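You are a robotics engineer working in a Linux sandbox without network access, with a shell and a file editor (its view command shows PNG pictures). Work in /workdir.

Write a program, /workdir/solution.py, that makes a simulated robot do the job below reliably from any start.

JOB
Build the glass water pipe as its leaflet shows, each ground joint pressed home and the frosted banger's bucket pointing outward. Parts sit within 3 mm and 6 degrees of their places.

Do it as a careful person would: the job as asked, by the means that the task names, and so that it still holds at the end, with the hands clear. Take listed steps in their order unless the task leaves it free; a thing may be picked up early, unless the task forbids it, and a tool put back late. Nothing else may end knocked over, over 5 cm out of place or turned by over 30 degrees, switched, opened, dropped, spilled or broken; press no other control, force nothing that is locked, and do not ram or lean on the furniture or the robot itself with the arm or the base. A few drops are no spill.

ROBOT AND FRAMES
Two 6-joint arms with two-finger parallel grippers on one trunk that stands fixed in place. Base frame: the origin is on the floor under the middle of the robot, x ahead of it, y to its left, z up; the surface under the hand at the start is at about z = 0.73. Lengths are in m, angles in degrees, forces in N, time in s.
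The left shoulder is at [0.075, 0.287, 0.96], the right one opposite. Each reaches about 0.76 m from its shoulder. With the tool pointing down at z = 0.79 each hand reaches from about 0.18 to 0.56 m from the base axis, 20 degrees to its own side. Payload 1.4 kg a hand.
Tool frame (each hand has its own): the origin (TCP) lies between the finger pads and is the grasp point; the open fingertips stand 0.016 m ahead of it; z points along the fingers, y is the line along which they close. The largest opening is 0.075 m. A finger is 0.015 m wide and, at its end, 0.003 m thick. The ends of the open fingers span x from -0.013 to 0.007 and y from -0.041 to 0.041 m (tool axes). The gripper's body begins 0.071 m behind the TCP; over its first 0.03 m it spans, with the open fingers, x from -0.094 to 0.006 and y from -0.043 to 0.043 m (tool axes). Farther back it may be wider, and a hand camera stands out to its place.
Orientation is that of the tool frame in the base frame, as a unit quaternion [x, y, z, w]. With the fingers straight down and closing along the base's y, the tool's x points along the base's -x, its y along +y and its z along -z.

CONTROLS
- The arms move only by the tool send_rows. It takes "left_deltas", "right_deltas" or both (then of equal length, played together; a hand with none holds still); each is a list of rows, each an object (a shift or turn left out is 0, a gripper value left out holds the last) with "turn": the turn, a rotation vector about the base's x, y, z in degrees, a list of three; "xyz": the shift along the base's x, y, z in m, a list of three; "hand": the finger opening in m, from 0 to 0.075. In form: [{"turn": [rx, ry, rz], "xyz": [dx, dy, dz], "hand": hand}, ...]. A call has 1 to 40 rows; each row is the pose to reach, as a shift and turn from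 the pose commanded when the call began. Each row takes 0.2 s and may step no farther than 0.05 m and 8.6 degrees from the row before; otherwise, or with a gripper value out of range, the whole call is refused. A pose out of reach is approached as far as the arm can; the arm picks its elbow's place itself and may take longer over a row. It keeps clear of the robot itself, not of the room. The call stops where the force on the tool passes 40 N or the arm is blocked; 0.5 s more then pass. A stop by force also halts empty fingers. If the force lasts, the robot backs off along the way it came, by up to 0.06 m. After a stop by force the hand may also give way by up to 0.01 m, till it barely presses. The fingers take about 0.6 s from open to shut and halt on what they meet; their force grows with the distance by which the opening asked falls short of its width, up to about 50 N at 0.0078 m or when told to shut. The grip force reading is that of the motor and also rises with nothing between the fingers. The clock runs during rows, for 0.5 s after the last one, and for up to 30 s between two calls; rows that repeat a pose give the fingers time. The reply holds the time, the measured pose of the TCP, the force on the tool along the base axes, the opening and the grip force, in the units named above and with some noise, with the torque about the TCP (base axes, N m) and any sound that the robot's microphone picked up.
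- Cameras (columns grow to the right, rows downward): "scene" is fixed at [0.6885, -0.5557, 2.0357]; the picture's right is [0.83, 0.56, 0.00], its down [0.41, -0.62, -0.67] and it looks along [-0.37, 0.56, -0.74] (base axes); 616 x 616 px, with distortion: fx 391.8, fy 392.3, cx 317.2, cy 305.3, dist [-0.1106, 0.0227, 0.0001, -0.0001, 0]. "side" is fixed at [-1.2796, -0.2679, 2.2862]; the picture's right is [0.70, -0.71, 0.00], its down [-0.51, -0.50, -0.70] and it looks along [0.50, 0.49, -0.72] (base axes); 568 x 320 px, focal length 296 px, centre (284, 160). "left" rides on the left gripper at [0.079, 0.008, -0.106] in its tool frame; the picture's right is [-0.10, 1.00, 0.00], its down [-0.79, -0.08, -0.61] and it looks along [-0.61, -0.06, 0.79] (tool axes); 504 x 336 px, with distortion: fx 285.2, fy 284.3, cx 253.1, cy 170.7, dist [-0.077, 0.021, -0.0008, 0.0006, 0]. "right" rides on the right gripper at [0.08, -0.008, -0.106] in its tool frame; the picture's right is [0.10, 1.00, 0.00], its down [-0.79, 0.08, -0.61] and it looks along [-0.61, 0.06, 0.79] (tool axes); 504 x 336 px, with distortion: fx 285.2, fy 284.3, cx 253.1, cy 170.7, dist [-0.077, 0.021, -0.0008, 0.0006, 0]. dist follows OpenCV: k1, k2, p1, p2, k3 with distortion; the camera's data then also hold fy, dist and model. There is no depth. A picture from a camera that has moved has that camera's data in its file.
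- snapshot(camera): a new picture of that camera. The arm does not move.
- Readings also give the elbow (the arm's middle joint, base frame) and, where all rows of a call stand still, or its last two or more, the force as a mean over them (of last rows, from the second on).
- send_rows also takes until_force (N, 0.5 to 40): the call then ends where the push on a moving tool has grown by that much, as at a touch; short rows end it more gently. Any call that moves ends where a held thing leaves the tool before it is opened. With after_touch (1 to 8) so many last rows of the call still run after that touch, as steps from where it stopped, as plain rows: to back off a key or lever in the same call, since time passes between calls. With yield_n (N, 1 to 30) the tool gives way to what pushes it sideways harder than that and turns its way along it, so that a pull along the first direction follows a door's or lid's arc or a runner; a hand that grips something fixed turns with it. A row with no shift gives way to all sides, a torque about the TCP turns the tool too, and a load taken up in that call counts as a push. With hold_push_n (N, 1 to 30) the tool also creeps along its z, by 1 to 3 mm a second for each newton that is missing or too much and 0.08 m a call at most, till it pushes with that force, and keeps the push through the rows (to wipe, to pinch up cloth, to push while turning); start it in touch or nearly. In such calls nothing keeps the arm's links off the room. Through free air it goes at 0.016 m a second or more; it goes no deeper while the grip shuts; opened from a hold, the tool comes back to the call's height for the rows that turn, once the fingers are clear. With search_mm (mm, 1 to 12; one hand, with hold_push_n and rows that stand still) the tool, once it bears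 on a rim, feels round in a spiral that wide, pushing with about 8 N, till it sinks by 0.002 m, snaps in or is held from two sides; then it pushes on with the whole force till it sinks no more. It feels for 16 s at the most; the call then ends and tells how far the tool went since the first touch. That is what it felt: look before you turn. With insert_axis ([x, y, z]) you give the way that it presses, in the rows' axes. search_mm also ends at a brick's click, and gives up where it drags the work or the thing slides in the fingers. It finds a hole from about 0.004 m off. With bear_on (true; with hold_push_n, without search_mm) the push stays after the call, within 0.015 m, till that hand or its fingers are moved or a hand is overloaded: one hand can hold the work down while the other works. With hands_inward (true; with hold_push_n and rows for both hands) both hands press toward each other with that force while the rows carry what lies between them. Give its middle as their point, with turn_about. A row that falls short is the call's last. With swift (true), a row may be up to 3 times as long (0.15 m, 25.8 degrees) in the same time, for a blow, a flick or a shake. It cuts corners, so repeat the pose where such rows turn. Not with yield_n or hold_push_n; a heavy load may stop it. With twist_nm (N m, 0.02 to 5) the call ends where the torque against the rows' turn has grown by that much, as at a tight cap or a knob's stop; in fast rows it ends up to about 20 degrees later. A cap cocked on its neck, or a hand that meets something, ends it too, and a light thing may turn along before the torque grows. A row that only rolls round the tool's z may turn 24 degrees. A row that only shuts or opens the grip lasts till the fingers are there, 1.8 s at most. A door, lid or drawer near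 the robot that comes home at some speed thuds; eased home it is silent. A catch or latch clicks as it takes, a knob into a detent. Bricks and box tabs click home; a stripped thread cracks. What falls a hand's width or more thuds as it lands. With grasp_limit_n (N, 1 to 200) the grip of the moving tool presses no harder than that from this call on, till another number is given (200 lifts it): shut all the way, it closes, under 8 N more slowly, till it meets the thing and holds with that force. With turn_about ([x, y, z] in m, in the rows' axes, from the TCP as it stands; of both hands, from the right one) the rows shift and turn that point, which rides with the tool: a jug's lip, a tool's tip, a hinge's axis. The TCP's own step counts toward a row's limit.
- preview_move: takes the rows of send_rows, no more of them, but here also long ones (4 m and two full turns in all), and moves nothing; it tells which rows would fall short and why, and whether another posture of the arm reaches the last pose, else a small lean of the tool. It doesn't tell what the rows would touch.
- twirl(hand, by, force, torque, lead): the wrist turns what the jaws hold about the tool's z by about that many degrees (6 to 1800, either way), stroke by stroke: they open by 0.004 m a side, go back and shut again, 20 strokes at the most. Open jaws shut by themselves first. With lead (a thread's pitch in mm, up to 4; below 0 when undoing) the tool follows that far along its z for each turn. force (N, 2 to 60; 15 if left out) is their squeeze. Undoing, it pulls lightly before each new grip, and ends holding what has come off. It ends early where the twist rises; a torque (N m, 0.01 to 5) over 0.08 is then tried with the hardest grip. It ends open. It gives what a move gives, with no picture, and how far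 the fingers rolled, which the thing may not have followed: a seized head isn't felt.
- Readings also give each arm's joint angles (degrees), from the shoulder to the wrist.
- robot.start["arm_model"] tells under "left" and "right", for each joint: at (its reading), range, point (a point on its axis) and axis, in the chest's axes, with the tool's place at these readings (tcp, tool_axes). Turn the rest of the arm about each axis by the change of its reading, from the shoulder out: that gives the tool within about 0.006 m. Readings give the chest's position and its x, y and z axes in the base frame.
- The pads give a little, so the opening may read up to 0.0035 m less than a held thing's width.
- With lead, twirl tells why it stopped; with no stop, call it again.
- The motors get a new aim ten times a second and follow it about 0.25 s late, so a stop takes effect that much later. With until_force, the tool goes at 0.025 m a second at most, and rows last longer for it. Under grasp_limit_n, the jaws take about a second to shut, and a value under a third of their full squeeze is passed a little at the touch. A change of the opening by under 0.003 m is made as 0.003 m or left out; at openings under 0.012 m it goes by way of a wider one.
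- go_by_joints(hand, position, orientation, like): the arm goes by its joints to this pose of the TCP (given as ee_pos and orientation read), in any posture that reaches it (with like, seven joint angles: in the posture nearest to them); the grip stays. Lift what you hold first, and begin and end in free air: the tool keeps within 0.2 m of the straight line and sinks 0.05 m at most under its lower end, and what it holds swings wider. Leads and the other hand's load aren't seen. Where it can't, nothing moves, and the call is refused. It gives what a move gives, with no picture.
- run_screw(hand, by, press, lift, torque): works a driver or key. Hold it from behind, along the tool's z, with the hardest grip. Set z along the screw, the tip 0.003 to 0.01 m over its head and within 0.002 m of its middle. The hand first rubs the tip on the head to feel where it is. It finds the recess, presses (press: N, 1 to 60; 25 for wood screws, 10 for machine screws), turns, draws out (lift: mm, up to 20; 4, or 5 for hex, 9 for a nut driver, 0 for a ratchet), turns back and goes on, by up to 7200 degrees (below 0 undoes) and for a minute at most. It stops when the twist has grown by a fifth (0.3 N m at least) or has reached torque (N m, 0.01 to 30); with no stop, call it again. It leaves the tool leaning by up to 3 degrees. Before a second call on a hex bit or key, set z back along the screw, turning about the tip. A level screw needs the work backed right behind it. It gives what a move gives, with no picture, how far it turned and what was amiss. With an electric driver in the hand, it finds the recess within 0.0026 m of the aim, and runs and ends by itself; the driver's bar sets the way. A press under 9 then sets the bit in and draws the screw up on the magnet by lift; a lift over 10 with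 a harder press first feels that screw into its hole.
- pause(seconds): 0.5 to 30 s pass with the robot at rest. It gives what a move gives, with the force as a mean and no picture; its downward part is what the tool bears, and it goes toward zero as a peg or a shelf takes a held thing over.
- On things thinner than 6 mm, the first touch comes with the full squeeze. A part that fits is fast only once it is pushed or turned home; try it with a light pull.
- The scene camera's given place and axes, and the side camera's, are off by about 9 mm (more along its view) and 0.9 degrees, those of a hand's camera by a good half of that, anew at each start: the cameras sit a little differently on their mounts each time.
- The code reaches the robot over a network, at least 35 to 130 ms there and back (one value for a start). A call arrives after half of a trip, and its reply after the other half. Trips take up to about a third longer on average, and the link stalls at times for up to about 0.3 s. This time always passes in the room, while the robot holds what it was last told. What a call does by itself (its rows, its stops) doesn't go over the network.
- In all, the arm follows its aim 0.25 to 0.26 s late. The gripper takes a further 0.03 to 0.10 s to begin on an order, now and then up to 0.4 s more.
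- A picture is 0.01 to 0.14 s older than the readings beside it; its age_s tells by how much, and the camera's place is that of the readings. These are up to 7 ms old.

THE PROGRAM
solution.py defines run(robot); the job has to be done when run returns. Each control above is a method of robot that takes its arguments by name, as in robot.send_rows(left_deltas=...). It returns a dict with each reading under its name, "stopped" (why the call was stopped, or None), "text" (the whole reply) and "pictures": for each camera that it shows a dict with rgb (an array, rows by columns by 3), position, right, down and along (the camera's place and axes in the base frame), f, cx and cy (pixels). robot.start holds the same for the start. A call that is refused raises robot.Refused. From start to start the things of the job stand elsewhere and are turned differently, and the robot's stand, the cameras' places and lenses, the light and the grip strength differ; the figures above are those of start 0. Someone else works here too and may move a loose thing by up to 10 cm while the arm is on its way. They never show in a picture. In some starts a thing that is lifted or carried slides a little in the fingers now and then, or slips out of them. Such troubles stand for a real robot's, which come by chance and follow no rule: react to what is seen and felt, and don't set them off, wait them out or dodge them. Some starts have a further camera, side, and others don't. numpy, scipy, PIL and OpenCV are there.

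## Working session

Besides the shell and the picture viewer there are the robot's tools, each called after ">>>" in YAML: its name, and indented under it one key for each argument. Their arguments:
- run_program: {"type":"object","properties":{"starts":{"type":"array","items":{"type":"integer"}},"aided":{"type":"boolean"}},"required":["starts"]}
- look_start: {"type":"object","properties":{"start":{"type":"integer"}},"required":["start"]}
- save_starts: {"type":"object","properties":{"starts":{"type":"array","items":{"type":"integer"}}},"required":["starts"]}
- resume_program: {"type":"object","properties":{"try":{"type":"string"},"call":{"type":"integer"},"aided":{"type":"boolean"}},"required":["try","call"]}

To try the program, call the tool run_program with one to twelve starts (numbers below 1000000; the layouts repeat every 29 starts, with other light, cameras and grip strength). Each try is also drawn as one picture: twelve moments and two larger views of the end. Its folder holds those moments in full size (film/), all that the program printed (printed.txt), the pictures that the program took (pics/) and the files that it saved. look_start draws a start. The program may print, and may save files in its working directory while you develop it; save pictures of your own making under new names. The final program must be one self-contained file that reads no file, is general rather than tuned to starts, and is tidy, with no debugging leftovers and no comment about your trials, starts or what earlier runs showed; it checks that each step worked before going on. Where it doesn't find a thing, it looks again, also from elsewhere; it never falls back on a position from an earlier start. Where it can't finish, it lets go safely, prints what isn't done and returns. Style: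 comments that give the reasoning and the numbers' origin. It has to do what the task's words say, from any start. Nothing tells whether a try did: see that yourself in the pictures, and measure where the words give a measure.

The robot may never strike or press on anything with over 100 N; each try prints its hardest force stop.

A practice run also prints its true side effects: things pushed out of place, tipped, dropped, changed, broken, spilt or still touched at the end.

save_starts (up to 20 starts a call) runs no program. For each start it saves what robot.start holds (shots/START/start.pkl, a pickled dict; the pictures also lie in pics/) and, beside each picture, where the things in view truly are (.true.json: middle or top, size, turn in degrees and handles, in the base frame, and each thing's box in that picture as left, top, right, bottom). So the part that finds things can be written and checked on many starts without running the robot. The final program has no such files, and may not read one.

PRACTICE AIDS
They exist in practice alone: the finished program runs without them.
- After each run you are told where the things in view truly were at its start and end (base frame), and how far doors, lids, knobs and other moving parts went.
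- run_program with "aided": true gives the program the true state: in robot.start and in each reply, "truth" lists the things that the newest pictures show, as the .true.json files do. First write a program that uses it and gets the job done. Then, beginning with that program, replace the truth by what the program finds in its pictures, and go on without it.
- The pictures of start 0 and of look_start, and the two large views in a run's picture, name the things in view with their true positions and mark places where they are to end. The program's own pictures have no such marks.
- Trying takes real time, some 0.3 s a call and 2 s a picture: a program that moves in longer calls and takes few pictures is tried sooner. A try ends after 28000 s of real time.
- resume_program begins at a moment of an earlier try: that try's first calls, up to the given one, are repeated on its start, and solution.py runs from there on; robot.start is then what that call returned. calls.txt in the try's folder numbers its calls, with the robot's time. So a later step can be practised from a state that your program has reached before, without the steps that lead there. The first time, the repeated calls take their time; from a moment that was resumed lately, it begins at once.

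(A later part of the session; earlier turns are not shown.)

```bash
cd /workdir && cat src/55_plan.py src/60_motion.py
```

```text
# ----------------------------------------------------------------------------- planning

BACK_OFF = 0.05      # along the fingers, which takes their tips clear of any part
SPARE = 0.018        # by which the fingers open wider than the part
LIFT = 0.045         # takes any part out of its hole in the rack
GOOD_ENOUGH = 3.2    # merit of a move that needs no search for a regrasp; the best have about 4.7
PARK = {side: frame((0.30, 0.33 * side, 1.02), tool_axes(0.0, 25 * DEG)) for side in (1, -1)}


class Grips:
    """The ways to hold a part: tool poses in its frame, with width, worth and the push that each may give.

    The fingers close across one of its cylinders, pitched by any angle to the cylinder's axis."""

    def __init__(self, part):
        poses, widths, worths, pushes = [], [], [], []
        for solid in part.solids:
            for z0, z1, r0, slope in zip(solid.z0, solid.z1, solid.r0, solid.slope):
                in_socket = solid is part.solids[0] and z0 < (SEATS[part.name][2] - 0.1) * MM
                if in_socket or abs(slope) > 0.05 or z1 - z0 < (5 if part.round else 9) * MM:
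                    continue
                height, depth, pitch, spin = combinations(
                    np.linspace(z0 + 2 * MM, z1 - 2 * MM, 4), np.array([0, 6, 11]) * MM,
                    np.arange(-135, 130, 10) * DEG, [0.0] if part.round else np.arange(24) * 15 * DEG)
                tools = frame(np.outer(height, UP), tool_axes(spin, pitch)) @ frame(np.outer(-depth, UP))
                contact = self.contact(tools, z0, z1)
                width, tools = 2 * max(r0, r0 + slope * (z1 - z0)), solid.pose @ tools
                good = contact > 4 * MM
                # No wider piece of the part may come between the fingers, even 2 mm off the aim.
                for miss in (-2 * MM, 2 * MM):
                    points = hand_points(shifted(tools[good], miss * solid.pose[:3, 2]), width + 1 * MM)
                    room = clearance_from(part.solids, frame(), points.reshape(-1, 3), 0.045)
                    good[good] = (room.reshape(points.shape[:2]) > HAND_RADII).all(1)
                # A push beside the joint pries at it, and from about 1 N m on tips the base.
                lever = length(carry(solid.pose, np.outer(height[good], UP))[:, :2])
                poses += [tools[good]]
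                widths += [np.full(good.sum(), width)]
                worths += [np.minimum(contact[good] / (14 * MM), 1) - 15 * depth[good] - 6 * lever]
                pushes += [np.minimum(0.75 / np.maximum(lever, 1e-3), 30)]
        self.poses, self.widths, self.worths, self.pushes = map(np.concatenate, (poses, widths, worths, pushes))

    @staticmethod
    def contact(tools, z0, z1):
        """Length of the cylinder's axis that lies on the pads, 2 mm inside the fingers' edges."""
        x, _, z = np.moveaxis(carry(inverse(tools), np.outer(np.linspace(z0, z1, 24), UP)), -1, 0) / MM
        at, far, _ = np.array(FINGER_SECTIONS[::-1]).T
        return ((abs(z - 0.5) < 12.5) & (x < 6) & (x > np.interp(z, at, far) + 2)).mean(1) * (z1 - z0)


def rest_poses(part):
    """How a part can rest on a level top: its poses with the middle over the origin, the steadiest first."""
    normals = -ConvexHull(part.skin).equations[:, :3]
    if part.round:
        outline = np.c_[np.hypot(*part.skin[:, :2].T), part.skin[:, 2]]
        flat = -ConvexHull(np.r_[outline, outline * (-1, 1)]).equations
        normals = np.c_[abs(flat[:, 0]), 0 * flat[:, 0], flat[:, 1]]
    heights = ((part.skin.mean(0) - part.skin) @ normals.T).max(0)
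    kept = []
    for k in np.argsort(heights):
        near = angle_between(normals, normals[k]) < 25 * DEG
        if heights[k] < heights[near].min() + 1 * MM and all(angle_between(normals[k], n) > 12 * DEG for n in kept):
            kept.append(normals[k])
    axes = np.array([swing(normal, UP) for normal in kept])
    return frame(np.c_[-(axes @ part.middle)[:, :2], -(part.skin @ axes[:, 2].T).min(0)], axes)


def backed_off(pose, by=BACK_OFF):
    return shifted(pose, -by * pose[..., :3, 2])


class Move:
    """Taking a part with a grip (the tool's pose in its frame) and bringing it to the pose goal."""

    def __init__(self, merit, arm, grip, width, push, goal, to_seat):
        self.merit, self.arm, self.grip, self.width, self.push = merit, arm, grip, width, push
        self.goal, self.to_seat = goal, to_seat


class Planner:
    """Finds grips, viewpoints and ways for the arms that keep clear of everything known."""

    def __init__(self, world):
        self.world, self.random = world, np.random.default_rng(0)
        self.grips = {name: Grips(world.bodies[name]) for name in SEATS}

    def room(self, arm, poses, opening, ignore=(), close=(), sweep=(0,)):
        """Clearance of the arm and its load at each tool pose, with the other arm shifted by each of sweep. The
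        fingertips may come 6 mm nearer to the table and to the bodies in close, since a touch there is harmless."""
        world = self.world
        _, joints, axes = arm.placed(arm.reading_at(poses))
        forearm = np.stack([joints[:, 3] + share * (joints[:, 2] - joints[:, 3]) for share in (0, 0.25, 0.5)]
                           + [joints[:, 4] + share * WRIST_MOTOR * arm.side * axes[:, 4] for share in (0.55, 0.92)], 1)
        loads = [body for body in world.known_bodies() if body.parent is arm]
        points = np.concatenate([hand_points(poses, opening), forearm]
                                + [carry(poses @ body.local, body.skin) for body in loads], 1)
        radii, leeway = np.zeros((2, points.shape[1]))
        radii[:len(HAND_RADII) + 5] = np.r_[HAND_RADII, [0.05] * 5]
        leeway[np.flatnonzero(HAND_POINTS[:, 2] > -0.02)] = 6 * MM
        room, flat = points[..., 2] - TABLE_Z + leeway, points.reshape(-1, 3)
        # The leaflet and the robot are known less well than the glass, so they get a wider berth.
        things = [(body.solids, body.pose, leeway if body in close else -0.01 if body.solids is LEAFLET else 0)
                  for body in world.known_bodies() if body not in ignore and body not in loads]
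        things += [(PLATFORM, frame(), -0.005)]
        things += [(solids, shifted(pose, by), -0.015) for solids, pose in world.arms[-arm.side].whole() for by in sweep]
        for solids, pose, allowance in things:
            room = np.minimum(room, clearance_from(solids, pose, flat, 0.1).reshape(room.shape) + allowance)
        if world.base.known:
            room = np.minimum(room, BENCH_HALF_WIDTH - abs(points[..., 1] - world.base.pose[1, 3]))
        return (room - radii).min(1)

    def merit(self, arm, poses, widths, lift, part, close):
        """How good each tool pose is for closing on the part or letting it go; -inf where it will not do."""
        merit = np.full(len(poses), -np.inf)
        index = np.flatnonzero((abs(poses[:, 2, 1]) < 0.3) & (poses[:, 2, 2] < 0.1))
        poses, widths = poses[index], widths[index]
        q = arm.reading_at(np.array([poses, shifted(poses, lift * UP), backed_off(poses)]))
        q, margin = q[0], joint_margin(q).min(0)
        room = np.where(margin > 4 * DEG, 1.0, -1.0)
        for tools, opening in ((poses, widths + SPARE), (poses, widths), (backed_off(poses), widths + SPARE)):
            left = np.flatnonzero(room > 2 * MM)
            for batch in (left[first:first + 300] for first in range(0, len(left), 300)):
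                room[batch] = np.minimum(room[batch], self.room(arm, tools[batch], opening[batch], [part], close, ()))
        ease = np.minimum(room / (12 * MM), 1) + np.minimum(margin / (12 * DEG), 1)
        strain = abs(poses[:, 2, 1]) + 0.1 * abs(q[:, 5]) + 0.1 * abs(q[:, 4] - np.pi / 2)
        merit[index] = np.where(room > 2 * MM, ease - strain, -np.inf)
        return merit

    def rate(self, arm, part, poses, grips, widths, lift, close=()):
        """Merit of each grip (columns) on the part at each pose (rows), and the poses spun about its axis to suit."""
        poses = poses[:, None]
        if part.round:
            axis = poses[..., :3, 2]
            tilted = turn(np.multiply.outer(angle_between(axis, UP), (0, 1, 0)))
            poses = (upright(poses[..., :3, 3], heading(axis)) @ frame(axes=tilted)
                     @ upright((0, 0, 0), np.arange(24) * 15 * DEG))
        tools = poses[:, None] @ grips[:, None]
        widths = np.broadcast_to(widths[:, None], tools.shape[:3]).ravel()
        merit = self.merit(arm, tools.reshape(-1, 4, 4), widths, lift, part, close).reshape(tools.shape[:3])
        return merit.max(2), poses[np.arange(len(poses))[:, None], merit.argmax(2)]

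    def rate_seat(self, arm, part, grips, widths):
        """Like rate, at the part's seat. A low pitch lets the camera see the joint and spares the soft wrist."""
        merit, poses = self.rate(arm, part, self.world.seat(part)[None], grips, widths, CLEAR_HEIGHTS[part.name] + 0.02,
                                 [self.world.bodies[SEATS[part.name][0]]])
        pitch = angle_between(grips[:, :3, 2], -UP) * np.where(grips[:, 2, 0] < 0, 1, -1.5)
        return merit[0] - 0.8 * abs(pitch - 12 * DEG), poses[0]

    def rate_pick(self, arm, part, grips, widths):
        supports = [self.world.base, *self.world.racks.values(), part.parent]
        merit, poses = self.rate(arm, part, part.pose[None], grips, widths, LIFT, supports)
        return merit[0], poses[0]

    def resting_places(self, part):
        """Stacks of poses for the part on the table with 25 mm to spare for rolling: in its steadiest rest and, on a wide
        foot, so nearly upright that it will right itself. The table begins 0.26 m in front of the base."""
        rests, lean = [rest_poses(part)[0]], self.steadiness(part, frame()) - 12 * DEG
        if lean > 8 * DEG:
            rests += [frame(-(part.skin @ axes[2]).min() * UP, axes) for axes in (np.eye(3), turn((0, lean, 0)))]
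        for rest in rests:
            count = 30 if rest[2, 2] > 0.9 else 300
            spots = self.world.base.pose[:3, 3] + self.random.uniform((-0.18, -0.42, 0), (0.06, 0.42, 0), (4 * count, 3))
            poses = upright(spots, self.random.uniform(-np.pi, np.pi, len(spots))) @ rest
            points = carry(poses, part.skin)
            room = np.min([clearance_from(body.solids, body.pose, points.reshape(-1, 3)).reshape(points.shape[:2]).min(1)
                           for body in self.world.known_bodies() if body is not part], 0)
            yield poses[room > 0.025][:count]

    @staticmethod
    def steadiness(part, rest):
        """The angle by which a standing part has to tip before it falls."""
        points = carry(rest, part.skin)
        foot = points[points[:, 2] < 0.5 * MM, :2]
        weight = points.mean(0)
        ways = leaning(np.arange(16) * np.pi / 8, np.array([1.0, 0]), np.array([0, 1.0]))
        return np.arctan2(((foot - weight[:2]) @ ways.T).max(0).min(), weight[2])

    @staticmethod
    def spread_out(grips, merit, count=8):
        """The best grips that differ from one another in their direction."""
        chosen = []
        for k in np.argsort(-merit):
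            if merit[k] == -np.inf or len(chosen) == count:
                break
            if all(abs(grips[k, :3, :3] - grips[j, :3, :3]).max() > 0.1 for j in chosen):
                chosen.append(k)
        return np.array(chosen, int)

    def move(self, merit, arm, part, k, start, goal, to_seat):
        """The move with the part's grip k, which was rated with the part spun to start and to goal."""
        grips, spin = self.grips[part.name], inverse(part.pose) @ start
        return Move(merit, arm, spin @ grips.poses[k], grips.widths[k], grips.pushes[k], goal @ inverse(spin), to_seat)

    def seat_worths(self, part, push=0):
        """For each arm: what each grip is worth for seating the part with this push, and the part's pose then."""
        grips, worths = self.grips[part.name], {}
        for arm in self.world.arms.values():
            merit, poses = self.rate_seat(arm, part, grips.poses, grips.widths)
            worths[arm] = np.where(grips.pushes >= push, merit + grips.worths, -np.inf), poses
        return worths

    def stopovers(self, part, worths):
        """The places on the table from which the part is best taken to its seat, with that move's merit."""
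        grips, chosen = self.grips[part.name], []
        for places in self.resting_places(part):
            onward = np.full(len(places), -9.0)
            for arm, (worth, _) in worths.items():
                few = self.spread_out(grips.poses, worth, 14)
                if len(few):
                    merit = self.rate(arm, part, places, grips.poses[few], grips.widths[few], LIFT)[0]
                    onward = np.maximum(onward, (merit + worth[few]).max(1))
            best = np.argsort(-onward)[:50]
            chosen.append((places[best], onward[best]))
        return map(np.concatenate, zip(*chosen))

    def next_move(self, part, push=0):
        """The pick and the put-down that bring the part to its seat, or else to a place on the table
        from where a new grip will: a lying part is first turned so that it points at the arm."""
        grips, worths, moves = self.grips[part.name], self.seat_worths(part, push), []
        for arm, (worth, goals) in worths.items():
            fit = np.flatnonzero(worth > -np.inf)
            if len(fit):
                merit, starts = self.rate_pick(arm, part, grips.poses[fit], grips.widths[fit])
                best = (merit + worth[fit]).argmax()
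                moves.append(self.move(merit[best] + worth[fit[best]], arm, part, fit[best], starts[best], goals[fit[best]], True))
        if not self.world.in_socket(part) and all(move.merit < GOOD_ENOUGH for move in moves):
            places, onward = self.stopovers(part, worths)
            for arm in worths:
                picks, starts = self.rate_pick(arm, part, grips.poses, grips.widths)
                few = self.spread_out(grips.poses, picks + grips.worths)
                if len(few):
                    merit, goals = self.rate(arm, part, places, grips.poses[few], grips.widths[few], LIFT)
                    # The worse of the two moves counts most, and a regrasp has to gain something.
                    first = merit + (picks + grips.worths)[few] - 0.8
                    merit = 0.8 * np.minimum(first, onward[:, None]) + 0.1 * (first + onward[:, None]) - 0.5
                    place, k = np.unravel_index(merit.argmax(), merit.shape)
                    moves.append(self.move(merit.max(), arm, part, few[k], starts[few[k]], goals[place, k], False))
        return max((move for move in moves if move.merit > -5), default=None, key=lambda move: move.merit)

    def put_down(self, part):
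        """The best pose on the table for the part as it sits in the hand now."""
        arm, (places, onward) = part.parent, self.stopovers(part, self.seat_worths(part))
        places = np.concatenate([places, *self.resting_places(part)])
        onward = np.r_[np.maximum(onward, 0), np.zeros(len(places) - len(onward))]
        merit, goals = self.rate(arm, part, places, inverse(part.local)[None], np.array([arm.opening]), LIFT)
        return goals[(merit[:, 0] + onward).argmax(), 0]

    def viewpoint(self, arm, target, distance, unlike=(), ignore=(), sweep=(0,)):
        """A tool pose whose camera sees the target from about this distance, clear of the fingers
        in the picture and, as far as can be, square to the directions in unlike."""
        yaw, pitch, far, side = combinations(np.arange(-120, 121, 15), np.arange(-25, 70, 13), (1, 1.25, 1.55), (-0.35, 0, 0.35))
        tools = frame(axes=tool_axes(heading(target - SHOULDER[arm.side]) + yaw * DEG, pitch * DEG))
        cameras = tools @ arm.mount
        sights = (cameras[:, :3, :3] @ unit(np.c_[side, 0 * side - 0.24, 0 * side + 1])[..., None])[..., 0]
        tools = shifted(tools, target - sights * (far * distance)[:, None] - cameras[:, :3, 3])
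        q = arm.reading_at(tools)
        keep = joint_margin(q) > 6 * DEG
        tools, sights, q, far, side = tools[keep], sights[keep], q[keep], far[keep], side[keep]
        if not len(tools):
            return None
        room = self.room(arm, tools, arm.opening, sweep=sweep)
        hidden = np.zeros(len(tools))
        for offset in np.r_[np.eye(3), -np.eye(3)] * 0.012:
            hidden += np.any([first_hit([solid], pose, target + offset, -sights) < far * distance
                              for owner, solid, pose in self.world.screens(arm) if owner is not arm and owner not in ignore], 0)
        merit = np.minimum(room / 0.04, 1) - 0.3 * hidden - (far - 1) - 0.2 * abs(side) - 0.05 * length(q - arm.q)
        for other in unlike:
            merit += 2 * length(np.cross(sights, unit(other))) / len(unlike)
        merit[room < 0.02] = -np.inf
        return tools[merit.argmax()] if merit.max() > -np.inf else None

    def route(self, arm, goal, opening, least=0.0):
        """Joint angles along a clear way to a goal with at least this room, and the room at each; None if there is none.
        The way is the cheapest through a few raised poses, whose legs are checked only as they are needed."""
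        ends = np.array([arm.pose, goal])
        raised = [shifted(ends, height * UP + back * unit((SHOULDER[arm.side] - ends[:, :3, 3]) * (1, 1, 0)))
                  for height, back in ((0.03, 0), (0.07, 0), (0.13, 0), (0.06, 0.07), (0.14, 0.1), (0, 0.08))]
        q = arm.reading_at(np.concatenate([ends, backed_off(ends), PARK[arm.side][None]] + raised))
        q = np.r_[q, q[:2].mean(0) + self.random.normal(size=(12, 6)) * (0.2, 0.3, 0.3, 0.3, 0.2, 0.2)]
        poses = arm.placed(q)[0]
        room = self.room(arm, poses, opening)
        if room[1] < least or joint_margin(q[1]) < 0.5 * DEG:
            return None
        floor = min(0.012, room[0] - 2 * MM, room[1] - 2 * MM)
        keep = np.r_[True, True, (joint_margin(q[2:]) > 3 * DEG) & (room[2:] > floor)]
        q, poses = q[keep], poses[keep]
        cost = length(poses[:, None, :3, 3] - poses[:, :3, 3]) + 0.1 * length(q[:, None] - q) + 0.02
        legs = {}
        while True:
            total, previous = dijkstra(cost, indices=0, return_predecessors=True)
            if np.isinf(total[1]):
                return None
            stops = [1]
            while stops[0]:
                stops.insert(0, previous[stops[0]])
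            pairs = list(zip(stops, stops[1:]))
            if all(pair in legs for pair in pairs):
                return [legs[pair] for pair in pairs]
            for a, b in set(pairs) - set(legs):
                along = np.linspace(q[a], q[b], 3 + int(cost[a, b] / 0.012))
                room = self.room(arm, arm.placed(along)[0], opening)
                legs[a, b] = along, room
                crowding = (np.maximum(1 - room / 0.035, 0) ** 2).mean()
                cost[a, b] = cost[a, b] * (1 + 25 * crowding) if room.min() >= floor else np.inf


# ----------------------------------------------------------------------------- moving

STIFFNESS = np.array([80, 80, 80, 10, 10, 10])  # N m per radian with which each joint follows its aim


class Hands:
    """The robot's controls in terms of true tool poses.

    A joint comes to rest short of its aim by its friction and sag. Every move therefore
    changes the aim by as much as the joints have to change, which keeps that lag out of it."""

    def __init__(self, robot, world):
        self.robot, self.world, self.snaps = robot, world, 0
        self.note(robot.start)
        self.aim = {arm: arm.q for arm in world.arms.values()}
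        for arm in world.arms.values():
            arm.reported_mount = inverse(arm.read) @ self.reported_camera(robot.start["pictures"][arm.name])

    @staticmethod
    def reported_camera(picture):
        axes = Rotation.from_matrix(np.c_[picture["right"], picture["down"], picture["along"]]).as_matrix()
        return frame(picture["position"], axes)

    def note(self, reply):
        self.reply = reply
        self.snaps += "snap" in reply.get("text", "")
        for arm in self.world.arms.values():
            axes = Rotation.from_quat(reply[arm.name + "_orientation"]).as_matrix()
            arm.set_read(frame(reply[arm.name + "_ee_pos"], axes))
            arm.opening = reply[arm.name + "_opening"]

    def force(self, arm):
        """The force on the tool, as a mean where the last rows stood still."""
        return np.array(self.reply.get(arm.name + "_mean force", self.reply[arm.name + "_contact_force"]))

    def picture(self, arm):
        picture = self.robot.snapshot(camera=arm.name)["pictures"][arm.name]
        arm.set_read(self.reported_camera(picture) @ inverse(arm.reported_mount))
        self.world.age(arm)
        return View(arm, picture)

    def play(self, arm, aims, opening=None, **options):
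        """Send the arm through these joint aims, a row each. Tells whether it got through them all."""
        fingers = {} if opening is None else {"hand": float(np.clip(opening, 0, 0.075))}
        for first in range(0, len(aims), 40):
            batch, start = np.array(aims[first:first + 40]), forward(arm.side, self.aim[arm])[0]
            steps = [between(start, pose) for pose in forward(arm.side, batch)[0]]
            rows = [dict(fingers, xyz=shift.tolist(), turn=(rotvec / DEG).tolist()) for shift, rotvec in steps]
            try:
                self.note(self.robot.send_rows(**{arm.name + "_deltas": rows}, **options))
            except self.robot.Refused:
                return False
            # After a stop, or a row that fell short, the robot takes the pose where it is for its aim.
            if self.reply["stopped"] or "out of reach" in self.reply["text"]:
                self.aim.update({each: each.q for each in (self.aim if self.reply["stopped"] else [arm])})
                return False
            self.aim[arm] = batch[-1]
        return True

    @staticmethod
    def paced(arm, along, stride):
        """Rows along these joint angles that step by stride at most, and by 7.5 degrees."""
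        poses = forward(arm.side, along)[0]
        turns = length(rotvec_of(poses[1:, :3, :3] @ poses[:-1, :3, :3].swapaxes(1, 2)))
        time = np.r_[0, np.cumsum(np.maximum(length(np.diff(poses[:, :3, 3], axis=0)) / stride, turns / (7.5 * DEG)) + 1e-6)]
        rows = np.linspace(0, time[-1], 2 + int(time[-1]))[1:]
        return list(np.transpose([np.interp(rows, time, angles) for angles in along.T]))

    def aim_for(self, arm, aim, stride=0.012, still=0):
        """Change the joints' aim and hold it for so many rows."""
        return self.play(arm, self.paced(arm, np.array([self.aim[arm], aim]), stride) + [aim] * still)

    def glide(self, arm, pose, stride=0.012, still=0, opening=None):
        """Take the tool to a pose nearby along a straight line."""
        shift, rotvec = between(arm.pose, pose)
        shares = np.linspace(0, 1, 2 + int(length(shift) / 0.015 + length(rotvec) / 0.2))
        along = np.array([arm.reading_at(moved_by(arm.pose, share * shift, share * rotvec)) for share in shares])
        rows = self.paced(arm, along - along[0] + self.aim[arm], stride)
        return self.play(arm, rows + rows[-1:] * still, opening)

    def settle(self, arm, pose, within=0.8 * MM, tries=3):
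        """Correct until the tool is at pose; its height matters half as much. Tells whether the way was free:
        friction swallows up to 7 mm of a correction, and one that fails by more is taken back."""
        for _ in range(tries):
            aim, (shift, rotvec) = self.aim[arm], between(arm.pose, pose)
            if length(shift * (1, 1, 0.5)) < within and length(rotvec) < 1.2 * DEG:
                break
            if not self.glide(arm, moved_by(arm.pose, shift, 0.8 * rotvec)):
                return False
            if length(between(arm.pose, pose)[0]) > max(0.7 * length(shift), 8 * MM):
                self.aim_for(arm, aim)
                return False
        return True

    def follow(self, arm, legs, opening=None):
        """Play a route of the planner's: slowly where there is little room, with a halt at each corner."""
        rows, lag = [], self.aim[arm] - arm.q
        way = np.cumsum([0] + [length(along[-1] - along[0]) for along, _ in legs])
        for (along, room), begin, end in zip(legs, way, way[1:]):
            # After a long way the joints end up with another lag, which is best taken as none.
            share = np.linspace(begin, end, len(along))[:, None] / max(way[-1], 0.5)
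            rows += self.paced(arm, along + (1 - share) * lag, np.clip(np.minimum(room[1:], room[:-1]), 0.012, 0.04))
            rows += rows[-1:]
        return self.play(arm, rows, opening)

    def fingers(self, arm, opening, **options):
        return self.play(arm, [self.aim[arm]] * 2, opening, **options)

    @staticmethod
    def give(arm, point):
        """By how much each joint has to be aimed past its place for each newton of push straight down through point."""
        return (np.cross(arm.axes, point - arm.points) @ -UP) * (1 / STIFFNESS + GIVE)
```

```bash
cd /workdir && cat src/65_eyes.py src/70_task.py
```

```text
# ----------------------------------------------------------------------------- finding things

# Spreads for World.loosen: mm along and degrees about x, y and z.
STANDING = np.array([1, 1, 0, 0, 0, 0.4])      # per mm by which a rack or the base may have slid
LYING = np.array([1, 1, 0.6, 1.5, 1.5, 2])     # the same for a loose part, which may lean on something
SLIPPING = np.array([1, 0.1, 1, 0.2, 1.5, 0.2])  # the same between the pads, in the tool's axes
IN_SOCKET = np.array([0.3, 0.3, 1, 0.8, 0.8, 1.5])


class Window:
    """What a view shows around a place, on a square grid of rays, for judging one body's poses there."""

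    def __init__(self, world, view, body, centre):
        camera = view.arm.camera
        self.body, self.eye = body, camera[:3, 3]
        self.weight = length(centre - self.eye) ** -2
        grid = np.transpose(combinations(*[np.linspace(-1.5, 1.5, 40) * body.radius] * 2))
        self.rays = unit(centre - self.eye + grid @ swing(UP, unit(centre - self.eye))[:, :2].T)
        pixels = view.project(camera, self.eye + self.rays)
        self.depth = np.where(view.inside(pixels) & (self.rays @ camera[:3, 2] > 0.5), np.inf, 0)
        if body.solids is RACK:
            self.depth[sample(view.clutter, (pixels[None] - 0.5) / 2)[0] > 0.5] = 0
        for owner, solid, pose in world.screens(view.arm):
            if owner is not body:
                hit = first_hit([solid], pose, self.eye, self.rays)
                # In front of something with the same look, the body would not show either.
                self.depth = np.minimum(self.depth, np.where(np.isfinite(hit) & (solid.look in body.looks), 0, hit))
        self.chance = sum(view.chance(look, pixels[None])[0] for look in body.looks) * (self.depth > 0)

    def overlap(self, pose):
        """Area that both the pose and the picture give to the body, and area that either does."""
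        hit = first_hit(self.body.solids, pose, self.eye, self.rays)
        shows = hit < self.depth
        both, unseen = self.chance[shows].sum(), np.isfinite(hit).sum() - shows.sum()
        return self.weight * np.array([both, shows.sum() + self.chance.sum() - both + 0.05 * unseen + 1])


def likeness(windows, pose):
    both, either = sum(window.overlap(pose) for window in windows)
    return both / either


class Eyes:
    """Keeps the world's poses true to the hand cameras' pictures."""

    def __init__(self, world, hands):
        self.world, self.hands = world, hands

    def look(self, *arms):
        views = [self.hands.picture(arm) for arm in arms]
        self.update(views)
        return views

    def update(self, views):
        world = self.world
        bodies = [body for body in world.bodies.values() if not body.lost and body.solids is not LEAFLET]
        for body in bodies:
            if body.parent is None or isinstance(body.parent, Arm):
                self.doubt(body, 0.2 if body.parent is None else 0.6)
        world.fit(views, bodies)

    def doubt(self, body, by):
        """Allow for the body's having moved by some mm, in the ways that its support lets it."""
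        if isinstance(body.parent, Arm):
            self.world.loosen(body, by * SLIPPING, body.parent.pose)
        elif body.parent is not None:
            self.world.loosen(body, by * IN_SOCKET, body.pose)
        else:
            self.world.loosen(body, by * (LYING if body.name in SEATS else STANDING))

    def confirm(self, body, views):
        """Whether the views show the body where it is thought to be, after following a small move of it."""
        world = self.world
        for by in (4, 12):
            before, saved = world.agreement(views, body), world.save()
            if before > 0.7:
                break
            self.doubt(body, by)
            self.update(views)
            if world.agreement(views, body) < before + 0.1:
                world.restore(saved)
        return world.agreement(views, body) > 0.45

    def revise(self, older):
        """Give older views the benefit of what has been learnt about the arms' lasting errors since."""
        for view in older:
            view.arm.restore(np.r_[self.world.arms[view.arm.side].errors[:18], view.arm.errors[18:]], 0)

    def windows(self, body, views, centre):
        return [Window(self.world, view, body, centre) for view in views]

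    def blobs(self, body, view):
        """Rays to the largest patches of the body's look that nothing known accounts for."""
        camera, chance = view.arm.camera, view.chances[body.solids[0].look].copy()
        rows, columns = np.nonzero(chance > 0.1)
        rays = view.rays(camera, np.c_[columns, rows] * 2 + 0.5)
        for owner, solid, pose in self.world.screens(view.arm):
            if owner is not body and solid.look in body.looks:
                hit = np.isfinite(first_hit([solid], pose, camera[:3, 3], rays))
                chance[rows[hit], columns[hit]] = 0
        patches = cv2.GaussianBlur(chance, (0, 0), 2) > 0.3
        _, _, stats, centres = cv2.connectedComponentsWithStats(patches.astype(np.uint8))
        rays = view.rays(camera, centres[1 + np.argsort(-stats[1:, cv2.CC_STAT_AREA])] * 2 + 0.5)
        x, y, _ = (camera[:3, 3] + rays * (TABLE_Z + body.middle[2] - camera[2, 3]) / np.minimum(rays[:, 2:], -0.01)).T
        return rays[(x > 0.12) & (x < 1) & (abs(y) < BENCH_HALF_WIDTH)][:3]

    def guesses(self, body, eye, ray):
        """Stacks of poses that put the body's middle on the ray: one for the table, one for a rack's top."""
        if body.name in SEATS:
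            rests = np.r_[rest_poses(body), frame(-body.middle * (1, 1, 0))[None]]
            poses = (upright((0, 0, 0), np.arange(18) * 20 * DEG)[:, None] @ rests).reshape(-1, 4, 4)
        else:
            poses = upright((0, 0, 0), np.arange(-30, 31, 15) * DEG)  # these face the robot, more or less
        for level in (0, RACK_TOP) if body.name in SEATS else (0,):
            heights = carry(poses, body.middle)[:, 2]
            spots = eye + np.outer((TABLE_Z + level + heights - eye[2]) / min(ray[2], -0.01), ray)
            spot = spots.mean(0)
            on_rack = any(clearance_from(RACK, rack.pose, spot[None])[0] < body.radius
                          for rack in self.world.racks.values() if not rack.lost)
            if on_rack or not level:
                yield spot, shifted(poses, spots - np.outer(heights, UP))

    def suits(self, body, spot):
        """The racks look alike, and are told apart by their side."""
        return all(side * spot[1] > 0.05 for side, rack in self.world.racks.items() if rack is body)

    @staticmethod
    def climb(body, windows, pose):
        """Slide and turn the pose on its support for as long as that makes it more like the pictures."""
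        best, stride = likeness(windows, pose), 0.3
        while stride > 0.02:
            about = frame(carry(pose, body.middle))
            steps = np.r_[np.eye(3), -np.eye(3)] * stride
            tries = about @ upright(steps * (body.radius, body.radius, 0), steps[:, 2]) @ inverse(about) @ pose
            values = [likeness(windows, each) for each in tries]
            if max(values) > best + 0.002:
                best, pose = max(values), tries[np.argmax(values)]
            else:
                stride /= 2
        return best, pose

    def find(self, body, views, least=0.55):
        """Search the views for the body, wherever it may rest. Tells whether a pose was at least this like them."""
        world, found, spots = self.world, [], []
        for view in views:
            for ray in self.blobs(body, view):
                for spot, poses in self.guesses(body, view.arm.camera[:3, 3], ray):
                    if self.suits(body, spot) and all(length(spot - other) > 0.25 * body.radius for other in spots):
                        spots.append(spot)
                        windows = self.windows(body, views, spot)
                        windows = sorted(windows, key=lambda window: -window.weight * window.chance.sum())[:3]
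                        values = np.array([likeness(windows, pose) for pose in poses])
                        found += [(values[k], poses[k], windows) for k in np.argsort(-values)[:8]]
        found.sort(key=lambda guess: -guess[0])
        found = [self.climb(body, windows, pose) for value, pose, windows in found[:10] if value > 0.6 * found[0][0] > 0.07]
        found.sort(key=lambda guess: -guess[0])
        saved, results = world.save(), []
        for pose in [pose for _, pose in found[:5 if body.name in SEATS else 1]] + ([] if body.lost else [body.pose]):
            world.put(body, None, pose, 5 * LYING if body.name in SEATS else 30 * STANDING)
            if body.solids is not LEAFLET:
                world.fit(views, [body])
            results.append((likeness(self.windows(body, views, body.centre), body.pose), world.save()))
            world.restore(saved)
        value, best = max(results, key=lambda result: result[0], default=(0, None))
        if value > least:
            world.restore(best)
            self.doubt(body, 1.5)
        return value > least

    def find_fixtures(self, views, older):
        """Find the base and the racks, or find them anew where they fit badly."""
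        for body in (self.world.base, *self.world.racks.values()):
            # Until both cameras have seen the base, they disagree by centimetres, so each is taken alone.
            for chosen in [views + older] if older else [[view] for view in views]:
                if body.lost or older and self.world.agreement(views + older, body) < 0.6:
                    self.find(body, chosen)
                    self.update(views)
                    self.revise(older)

    def fill_racks(self, parts, views):
        """Put those of the parts in their holes in the racks that the views show there."""
        world, saved = self.world, {part: (part.parent, part.local, part.missed) for part in parts}
        parts = [part for part in parts if not world.racks[SLOTS[part.name][0]].lost]
        for part in parts:
            rack = world.racks[SLOTS[part.name][0]]
            world.put(part, rack, rack.pose @ slot_pose(part.name), IN_SOCKET * (1, 1, 0.3, 1, 1, 1), rack.pose @ slot_pose(part.name))
        for part in [part for part in parts if likeness(self.windows(part, views, part.centre), part.pose) < 0.3]:
            part.parent, part.local, part.missed = saved[part]


def frozen(views):
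    """The views with their cameras fixed where they stand now, for use after the arms have moved on."""
    for view in views:
        view.arm = copy.copy(view.arm)
    return views
# ----------------------------------------------------------------------------- the job

# Tool place (of the left hand), heading and pitch, from which the cameras together see the bench twice over.
SURVEY = [((0.27, 0.18, 1.05), 0, 15), ((0.26, 0.42, 1.03), 0, 12), ((0.35, 0.42, 0.96), -45, 5)]
# Spots on the left half of the bench for a closer search from the side, which also sees behind things.
SEARCH = [(0.33, 0.16), (0.57, 0.16), (0.55, 0.42), (0.31, 0.42), (0.44, 0.27), (0.66, 0.30), (0.44, 0.03), (0.44, 0.55)]
GRIP_FORCE = 45  # N; holds against the 25 N that the tightest joint may need


class Setback(Exception):
    """A step did not come off. The part is then taken up anew from what the cameras show."""


class Builder:
    def __init__(self, robot):
        self.world = World()
        self.hands = Hands(robot, self.world)
        self.eyes = Eyes(self.world, self.hands)
        self.planner = Planner(self.world)
        self.arms = list(self.world.arms.values())
        self.parts = [self.world.bodies[name] for name in SEATS]
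        self.home = set()

    # ---- getting about

    def other(self, arm):
        return self.world.arms[-arm.side]

    def load(self, arm):
        return next((part for part in self.parts if part.parent is arm), None)

    def go(self, arm, pose, opening=None):
        """Take the tool to a pose by a clear way, with the other arm parked if it is in that way."""
        widest, other = max(arm.opening, opening or 0), self.other(arm)
        legs = self.planner.route(arm, pose, widest, -2 * MM)
        if (legs is None or min(room.min() for _, room in legs) < 0.02) and not self.load(other) and self.park(other):
            legs = self.planner.route(arm, pose, widest, -2 * MM)
        if legs is None:
            raise Setback("there is no clear way")
        if not self.hands.follow(arm, legs, opening):
            raise Setback("the arm was stopped on its way")

    def try_going(self, arm, pose, opening=None):
        """Like go, for poses in the open that can be done without. Tells whether the arm got there."""
        legs = None if pose is None else self.planner.route(arm, pose, opening or arm.opening, 0.015)
        return legs is not None and self.hands.follow(arm, legs, opening)

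    def park(self, arm):
        """Tells whether the arm had to move for it."""
        return length((arm.pose - PARK[arm.side])[:3, 3]) > 0.03 and self.try_going(arm, PARK[arm.side])

    def aim_at(self, arm, target, distance, **options):
        """Bring a free hand's camera to bear on the target. Tells whether there was a way to."""
        return self.try_going(arm, self.planner.viewpoint(arm, target, distance, **options), 0.075)

    def glide(self, arm, pose, **options):
        if not self.hands.glide(arm, pose, **options):
            raise Setback("the arm was stopped")

    def settle(self, arm, pose, within):
        if not self.hands.settle(arm, pose, within):
            raise Setback("something is in the hand's way")

    # ---- finding the parts

    def survey(self, wanted):
        """Look over the bench from one place after another until all that is wanted has been found."""
        eyes, older, free = self.eyes, [], [arm for arm in self.arms if not self.load(arm)]
        for count, stop in enumerate(SURVEY + SEARCH):
            for arm in free:
                mirror = np.array([1, arm.side, 1])
                if stop in SURVEY:
                    place, yaw, pitch = stop
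                    self.try_going(arm, frame(place * mirror, tool_axes(yaw * arm.side * DEG, pitch * DEG)), 0.075)
                else:
                    self.aim_at(arm, np.r_[stop, TABLE_Z + 0.02] * mirror, 0.27, unlike=[np.array([1.0, 0, -1])])
            views = eyes.look(*free)
            eyes.revise(older)
            eyes.find_fixtures(views, older)
            if count >= 2:
                eyes.fill_racks([part for part in self.parts if part.lost and part not in self.home], views + older)
                for body in [body for body in wanted if body.lost and body not in self.home]:
                    eyes.find(body, views + older, least=0.66 - 0.02 * count)
            older += frozen(views)
            if not any(body.lost for body in wanted):
                return True
        return False

    def examine(self, body):
        """Look at a body closely from two sides. Tells whether it is there, or was found nearby."""
        older, sights, there = [], [], False
        for _ in range(2):
            spot = body.centre
            for arm in sorted(self.arms, key=lambda arm: length(spot - SHOULDER[arm.side])):
                if not self.load(arm) and self.aim_at(arm, spot, 0.12 + 1.4 * body.radius, unlike=sights, ignore=[body]):
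                    views = self.eyes.look(arm)
                    there = not body.lost and self.eyes.confirm(body, views)
                    if body.parent is None and body not in self.home and (not there or body.name in SEATS):
                        there = self.eyes.find(body, views + older) or there
                    sights.append(spot - arm.camera[:3, 3])
                    older += frozen(views)
                    break
        return there

    def locate(self, body):
        """Make sure of where a body is that stands free, or that was not at its place."""
        for _ in range(2):
            if not body.lost and body.parent is not None:
                return
            if body.known:
                self.world.put(body, None, body.pose, 0 * LYING)
                self.eyes.doubt(body, 2)
                if self.examine(body):
                    return
            body.missed = True
            if not self.survey([body]):
                break
        raise Setback("%s not found" % body.name)

    def expect(self, part, views):
        """Check that the views show the part, which may have moved a little with its rack or by itself."""
        support = part if part.parent is None else self.world.base if self.world.in_socket(part) else part.parent
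        if self.world.agreement(views, part) < 0.7 and not self.eyes.confirm(support, views):
            support.missed = True
        elif not self.eyes.confirm(part, views):
            part.missed = True
        if part.lost:
            raise Setback("it is not where it was")

    # ---- handling

    def take(self, part, move):
        """Close the fingers on the part, correcting the aim by the hand's own camera as it comes nearer."""
        arm, world, planned = move.arm, self.world, part.centre
        self.go(arm, backed_off(part.pose @ move.grip), move.width + SPARE)
        self.expect(part, self.eyes.look(arm))
        if length(part.centre - planned) > 0.015:
            raise Setback("it is not where the grip was planned for")
        self.settle(arm, backed_off(part.pose @ move.grip, BACK_OFF - 0.01), 2 * MM)
        self.glide(arm, part.pose @ move.grip, stride=0.01)
        for _ in range(2):
            self.eyes.look(arm)
            off = length(between(arm.pose, part.pose @ move.grip)[0])
            self.settle(arm, part.pose @ move.grip, 1 * MM)
            if off < 5 * MM:
                break
        self.hands.fingers(arm, 0, grasp_limit_n=GRIP_FORCE)
        # The pads give by up to 3.5 mm, and the glass is not quite the round shape that it is taken for.
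        if not -6 * MM < arm.opening - move.width < 2.5 * MM:
            self.let_go(arm, max(arm.opening, move.width))
            part.missed = not world.in_socket(part)
            raise Setback("the fingers did not close on it as planned")
        # The pads centre the part and square it to them; only its place and tilt along them remain as seen.
        shift, rotvec = between(frame(), inverse(arm.pose) @ part.pose @ move.grip)
        held = arm.pose @ frame(shift * (1, 0, 1), turn(rotvec * (0, 1, 0))) @ inverse(move.grip)
        world.put(part, arm, held, (1.5, 0.5, 1.5, 1.5, 2.5, 1.5), arm.pose)

    def let_go(self, arm, width):
        self.hands.fingers(arm, width + SPARE)
        self.hands.glide(arm, backed_off(arm.pose))

    def holds(self, part):
        """The thinnest stretch of any part is 8 mm across."""
        return isinstance(part.parent, Arm) and part.parent.opening > 5 * MM

    def watch(self, part, arms):
        """Look at the part in the hand, which may have slid between the fingers or out of them."""
        if not self.holds(part):
            raise Setback("it slipped out of the fingers")
        views = self.eyes.look(*arms)
        self.eyes.confirm(part, views)
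        return views

    def lower(self, part, goal, height):
        """Lower the part until it is this high over its goal, or meets something."""
        arm = part.parent
        for _ in range(4):
            left = (part.pose - goal)[2, 3] - height
            if left < 2 * MM:
                break
            self.glide(arm, shifted(arm.pose, -left * UP), stride=0.005, still=3)
            if self.hands.force(arm)[2] > 3.5:
                break

    def set_down(self, part, goal):
        arm = part.parent
        self.go(arm, shifted(goal, 0.03 * UP) @ inverse(part.local))
        for height in (0.015, 0.006):
            self.watch(part, [arm])
            self.hands.settle(arm, shifted(goal, height * UP) @ inverse(part.local), 2 * MM)
        self.lower(part, goal, -2 * MM)
        self.world.put(part, None, shifted(part.pose, (goal - part.pose)[2, 3] * UP), 2 * LYING)
        self.let_go(arm, arm.opening)

    # ---- making a joint

    def over_seat(self, part, goal, shift):
        """The tool's pose that holds the part shifted from its seat as now known; a round part keeps the spin of goal."""
        seat = self.world.seat(part)
        return frame(seat[:3, 3] + shift, (goal if part.round else seat)[:3, :3]) @ inverse(part.local)

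    def miss(self, part):
        return (part.pose - self.world.seat(part))[:3, 3]

    def present(self, part, goal):
        """Hold the part 22 mm clear over its socket and bring the other hand's camera to watch from the side.
        Gives the arms whose cameras see the joint."""
        arm, world = part.parent, self.world
        parent, _, depth = SEATS[part.name]
        height = (CLEAR_HEIGHTS[part.name] + 0.022) * UP
        for _ in range(3):
            self.go(arm, self.over_seat(part, goal, height))
            if self.eyes.confirm(world.base, self.watch(part, [arm])):
                mouth = carry(world.seat(part), (depth + 5) * MM * UP)
                watching = self.aim_at(self.other(arm), mouth, 0.19, unlike=[mouth - arm.camera[:3, 3], UP],
                                       ignore=[part, world.bodies[parent]],
                                       sweep=(0, -height, -height - BACK_OFF * arm.pose[:3, 2]))
                return self.arms if watching else [arm]
            self.park(arm)
            self.locate(world.base)
        raise Setback("the base is not where it was")

    def line_up(self, part, goal, cameras, offset):
        """Bring the part's foot to 4 mm over the socket's mouth, down a funnel that narrows as the aim improves."""
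        depth = SEATS[part.name][2] * MM
        for _ in range(4):
            self.eyes.confirm(self.world.base, self.watch(part, cameras))
            miss = self.miss(part) - offset
            aside = length(miss[:2])
            height = (CLEAR_HEIGHTS[part.name] if aside > 2.5 * MM and miss[2] > CLEAR_HEIGHTS[part.name] else depth) + 4 * MM
            near = miss[2] < depth + 12 * MM and aside < 2.5 * MM
            target = self.over_seat(part, goal, offset + (height + (0 if near else 4 * MM)) * UP)
            if not self.hands.settle(part.parent, target, 0.6 * MM) or near:
                break

    def enter(self, part, goal, cameras):
        """Lower the part's foot into the socket. A foot that lands on the rim is lifted and tried
        again, offset by the miss that the cameras show, or else to each side in turn."""
        arm, depth, offset = part.parent, SEATS[part.name][2] * MM, np.zeros(3)
        for attempt in range(7):
            self.line_up(part, goal, cameras, offset)
            hovering = self.hands.aim[arm]
            self.lower(part, self.world.seat(part), max(depth - 0.01, 0))
            self.watch(part, cameras)
            miss = self.miss(part)
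            if miss[2] < depth - 4 * MM and length(miss[:2]) < 6 * MM:
                return
            self.eyes.doubt(self.world.base, 0.5)
            self.hands.aim_for(arm, hovering)
            self.glide(arm, shifted(arm.pose, 6 * MM * UP))
            side = 1.5 * MM * np.array([np.cos(attempt * 2.4), np.sin(attempt * 2.4), 0])
            offset = offset - 0.7 * miss * (1, 1, 0) if 1.2 * MM < length(miss[:2]) < 4 * MM and attempt % 2 == 0 else side
        raise Setback("its foot did not find the socket")

    def press_home(self, part, goal, push):
        """Lower the part to its seat and press with growing force until the joint snaps home."""
        arm, hands, snaps = part.parent, self.hands, self.hands.snaps
        if self.miss(part)[2] > 8 * MM:
            self.glide(arm, self.over_seat(part, goal, 5 * MM * UP), stride=0.005, still=3)
        if hands.force(arm)[2] < 3.5:
            self.lower(part, self.world.seat(part), -4 * MM)
        rest, resting, give = hands.aim[arm], hands.force(arm)[2], hands.give(arm, part.pose[:3, 3])
        # A wrist that has to be aimed far past its place twists the part rather than pressing it.
        most, force = min(6 if part.name in DROP_IN else 26, push, 15 * DEG / abs(give).max()), resting
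        while hands.snaps == snaps and force < most - 1:
            force = min(force + 4, most)
            if not hands.aim_for(arm, rest + (force - resting) * give, stride=0.003, still=3):
                raise Setback("the push was stopped")
        hands.aim_for(arm, rest + (1 - resting) * give, stride=0.008)

    def join(self, part, move, in_socket):
        arm, world, snaps, cameras = move.arm, self.world, self.hands.snaps, [move.arm]
        if not in_socket:
            cameras = self.present(part, move.goal)
            self.enter(part, move.goal, cameras)
        self.press_home(part, move.goal, move.push)
        snapped = self.hands.snaps > snaps
        self.eyes.doubt(world.base, 0.7)
        if not snapped:
            self.watch(part, cameras)
            if not self.at_seat(part):
                raise Setback("it does not go down into its socket")
        self.put_in_socket(part)
        self.let_go(arm, move.width)
        self.eyes.doubt(world.base, 0.3)
        there = self.eyes.confirm(part, self.eyes.look(*cameras))
        if snapped:
            self.home.add(part)
        else:
            part.missed = not there

    def at_seat(self, part):
        """Whether the part is deep enough in its socket to stay there."""
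        miss = self.miss(part)
        return length(miss[:2]) < 6 * MM and abs(miss[2]) < max(4 * MM, 0.4 * SEATS[part.name][2] * MM)

    def put_in_socket(self, part):
        pose, seat = part.pose, self.world.seat(part)
        pose = frame(seat[:3, 3], swing(pose[:3, 2], seat[:3, 2]) @ pose[:3, :3])
        self.world.put(part, self.world.bodies[SEATS[part.name][0]], pose, 1.5 * IN_SOCKET, seat)

    def sits_right(self, part):
        return length(self.miss(part)) < 3 * MM and angle_between(part.pose[:3, 2], UP) < 5 * DEG

    # ---- the leaflet's steps

    def recover(self, part):
        """Leave nothing in the hands and both arms parked."""
        arm = part.parent
        for _ in range(3):
            if self.holds(part):
                try:
                    self.hands.glide(arm, shifted(arm.pose, 0.03 * UP))
                    self.park(self.other(arm))
                    self.set_down(part, self.planner.put_down(part))
                except Setback:
                    pass
        if isinstance(part.parent, Arm):
            self.hands.fingers(arm, 0.075)
            part.parent = part.local = None
        for arm in self.arms:
            self.park(arm)

    def install(self, part):
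        """One try at a part: by way of stopovers on the table if need be, and with a new grip for the push."""
        world = self.world
        for _ in range(5):
            for body in (world.base, world.racks[SLOTS[part.name][0]]):
                if body.lost:
                    self.locate(body)
            self.locate(part)
            if part.parent is None and self.at_seat(part):
                self.put_in_socket(part)
            in_socket = world.in_socket(part)
            if in_socket and part.name in DROP_IN and self.sits_right(part):
                self.home.add(part)
                return
            move = self.planner.next_move(part, 25 * (in_socket and part.name not in DROP_IN))
            if move is None:
                raise Setback("no grip on it is within reach")
            self.take(part, move)
            if not in_socket:
                self.glide(move.arm, shifted(move.arm.pose, LIFT * UP), stride=0.01)
            if move.to_seat:
                self.join(part, move, in_socket)
                self.park(self.other(move.arm))
            else:
                self.watch(part, [move.arm])
                self.set_down(part, move.goal)
            if part in self.home:
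                return
        raise Setback("it has not gone home")

    def build(self):
        self.survey(list(self.world.bodies.values()))
        for step in STEPS:
            parts = [self.world.bodies[name] for name in step]
            for _ in range(5):
                for part in [part for part in parts if part not in self.home]:
                    try:
                        self.install(part)
                    except Setback as setback:
                        print("%s: %s" % (part.name, setback))
                        self.recover(part)
            if not self.home.issuperset(parts):
                break
        for arm in self.arms:
            self.park(arm)


def run(robot):
    builder = Builder(robot)
    builder.build()
    left = [part.name for part in builder.parts if part not in builder.home]
    print("Not done: " + ", ".join(left) if left else "The pipe is built.")
```

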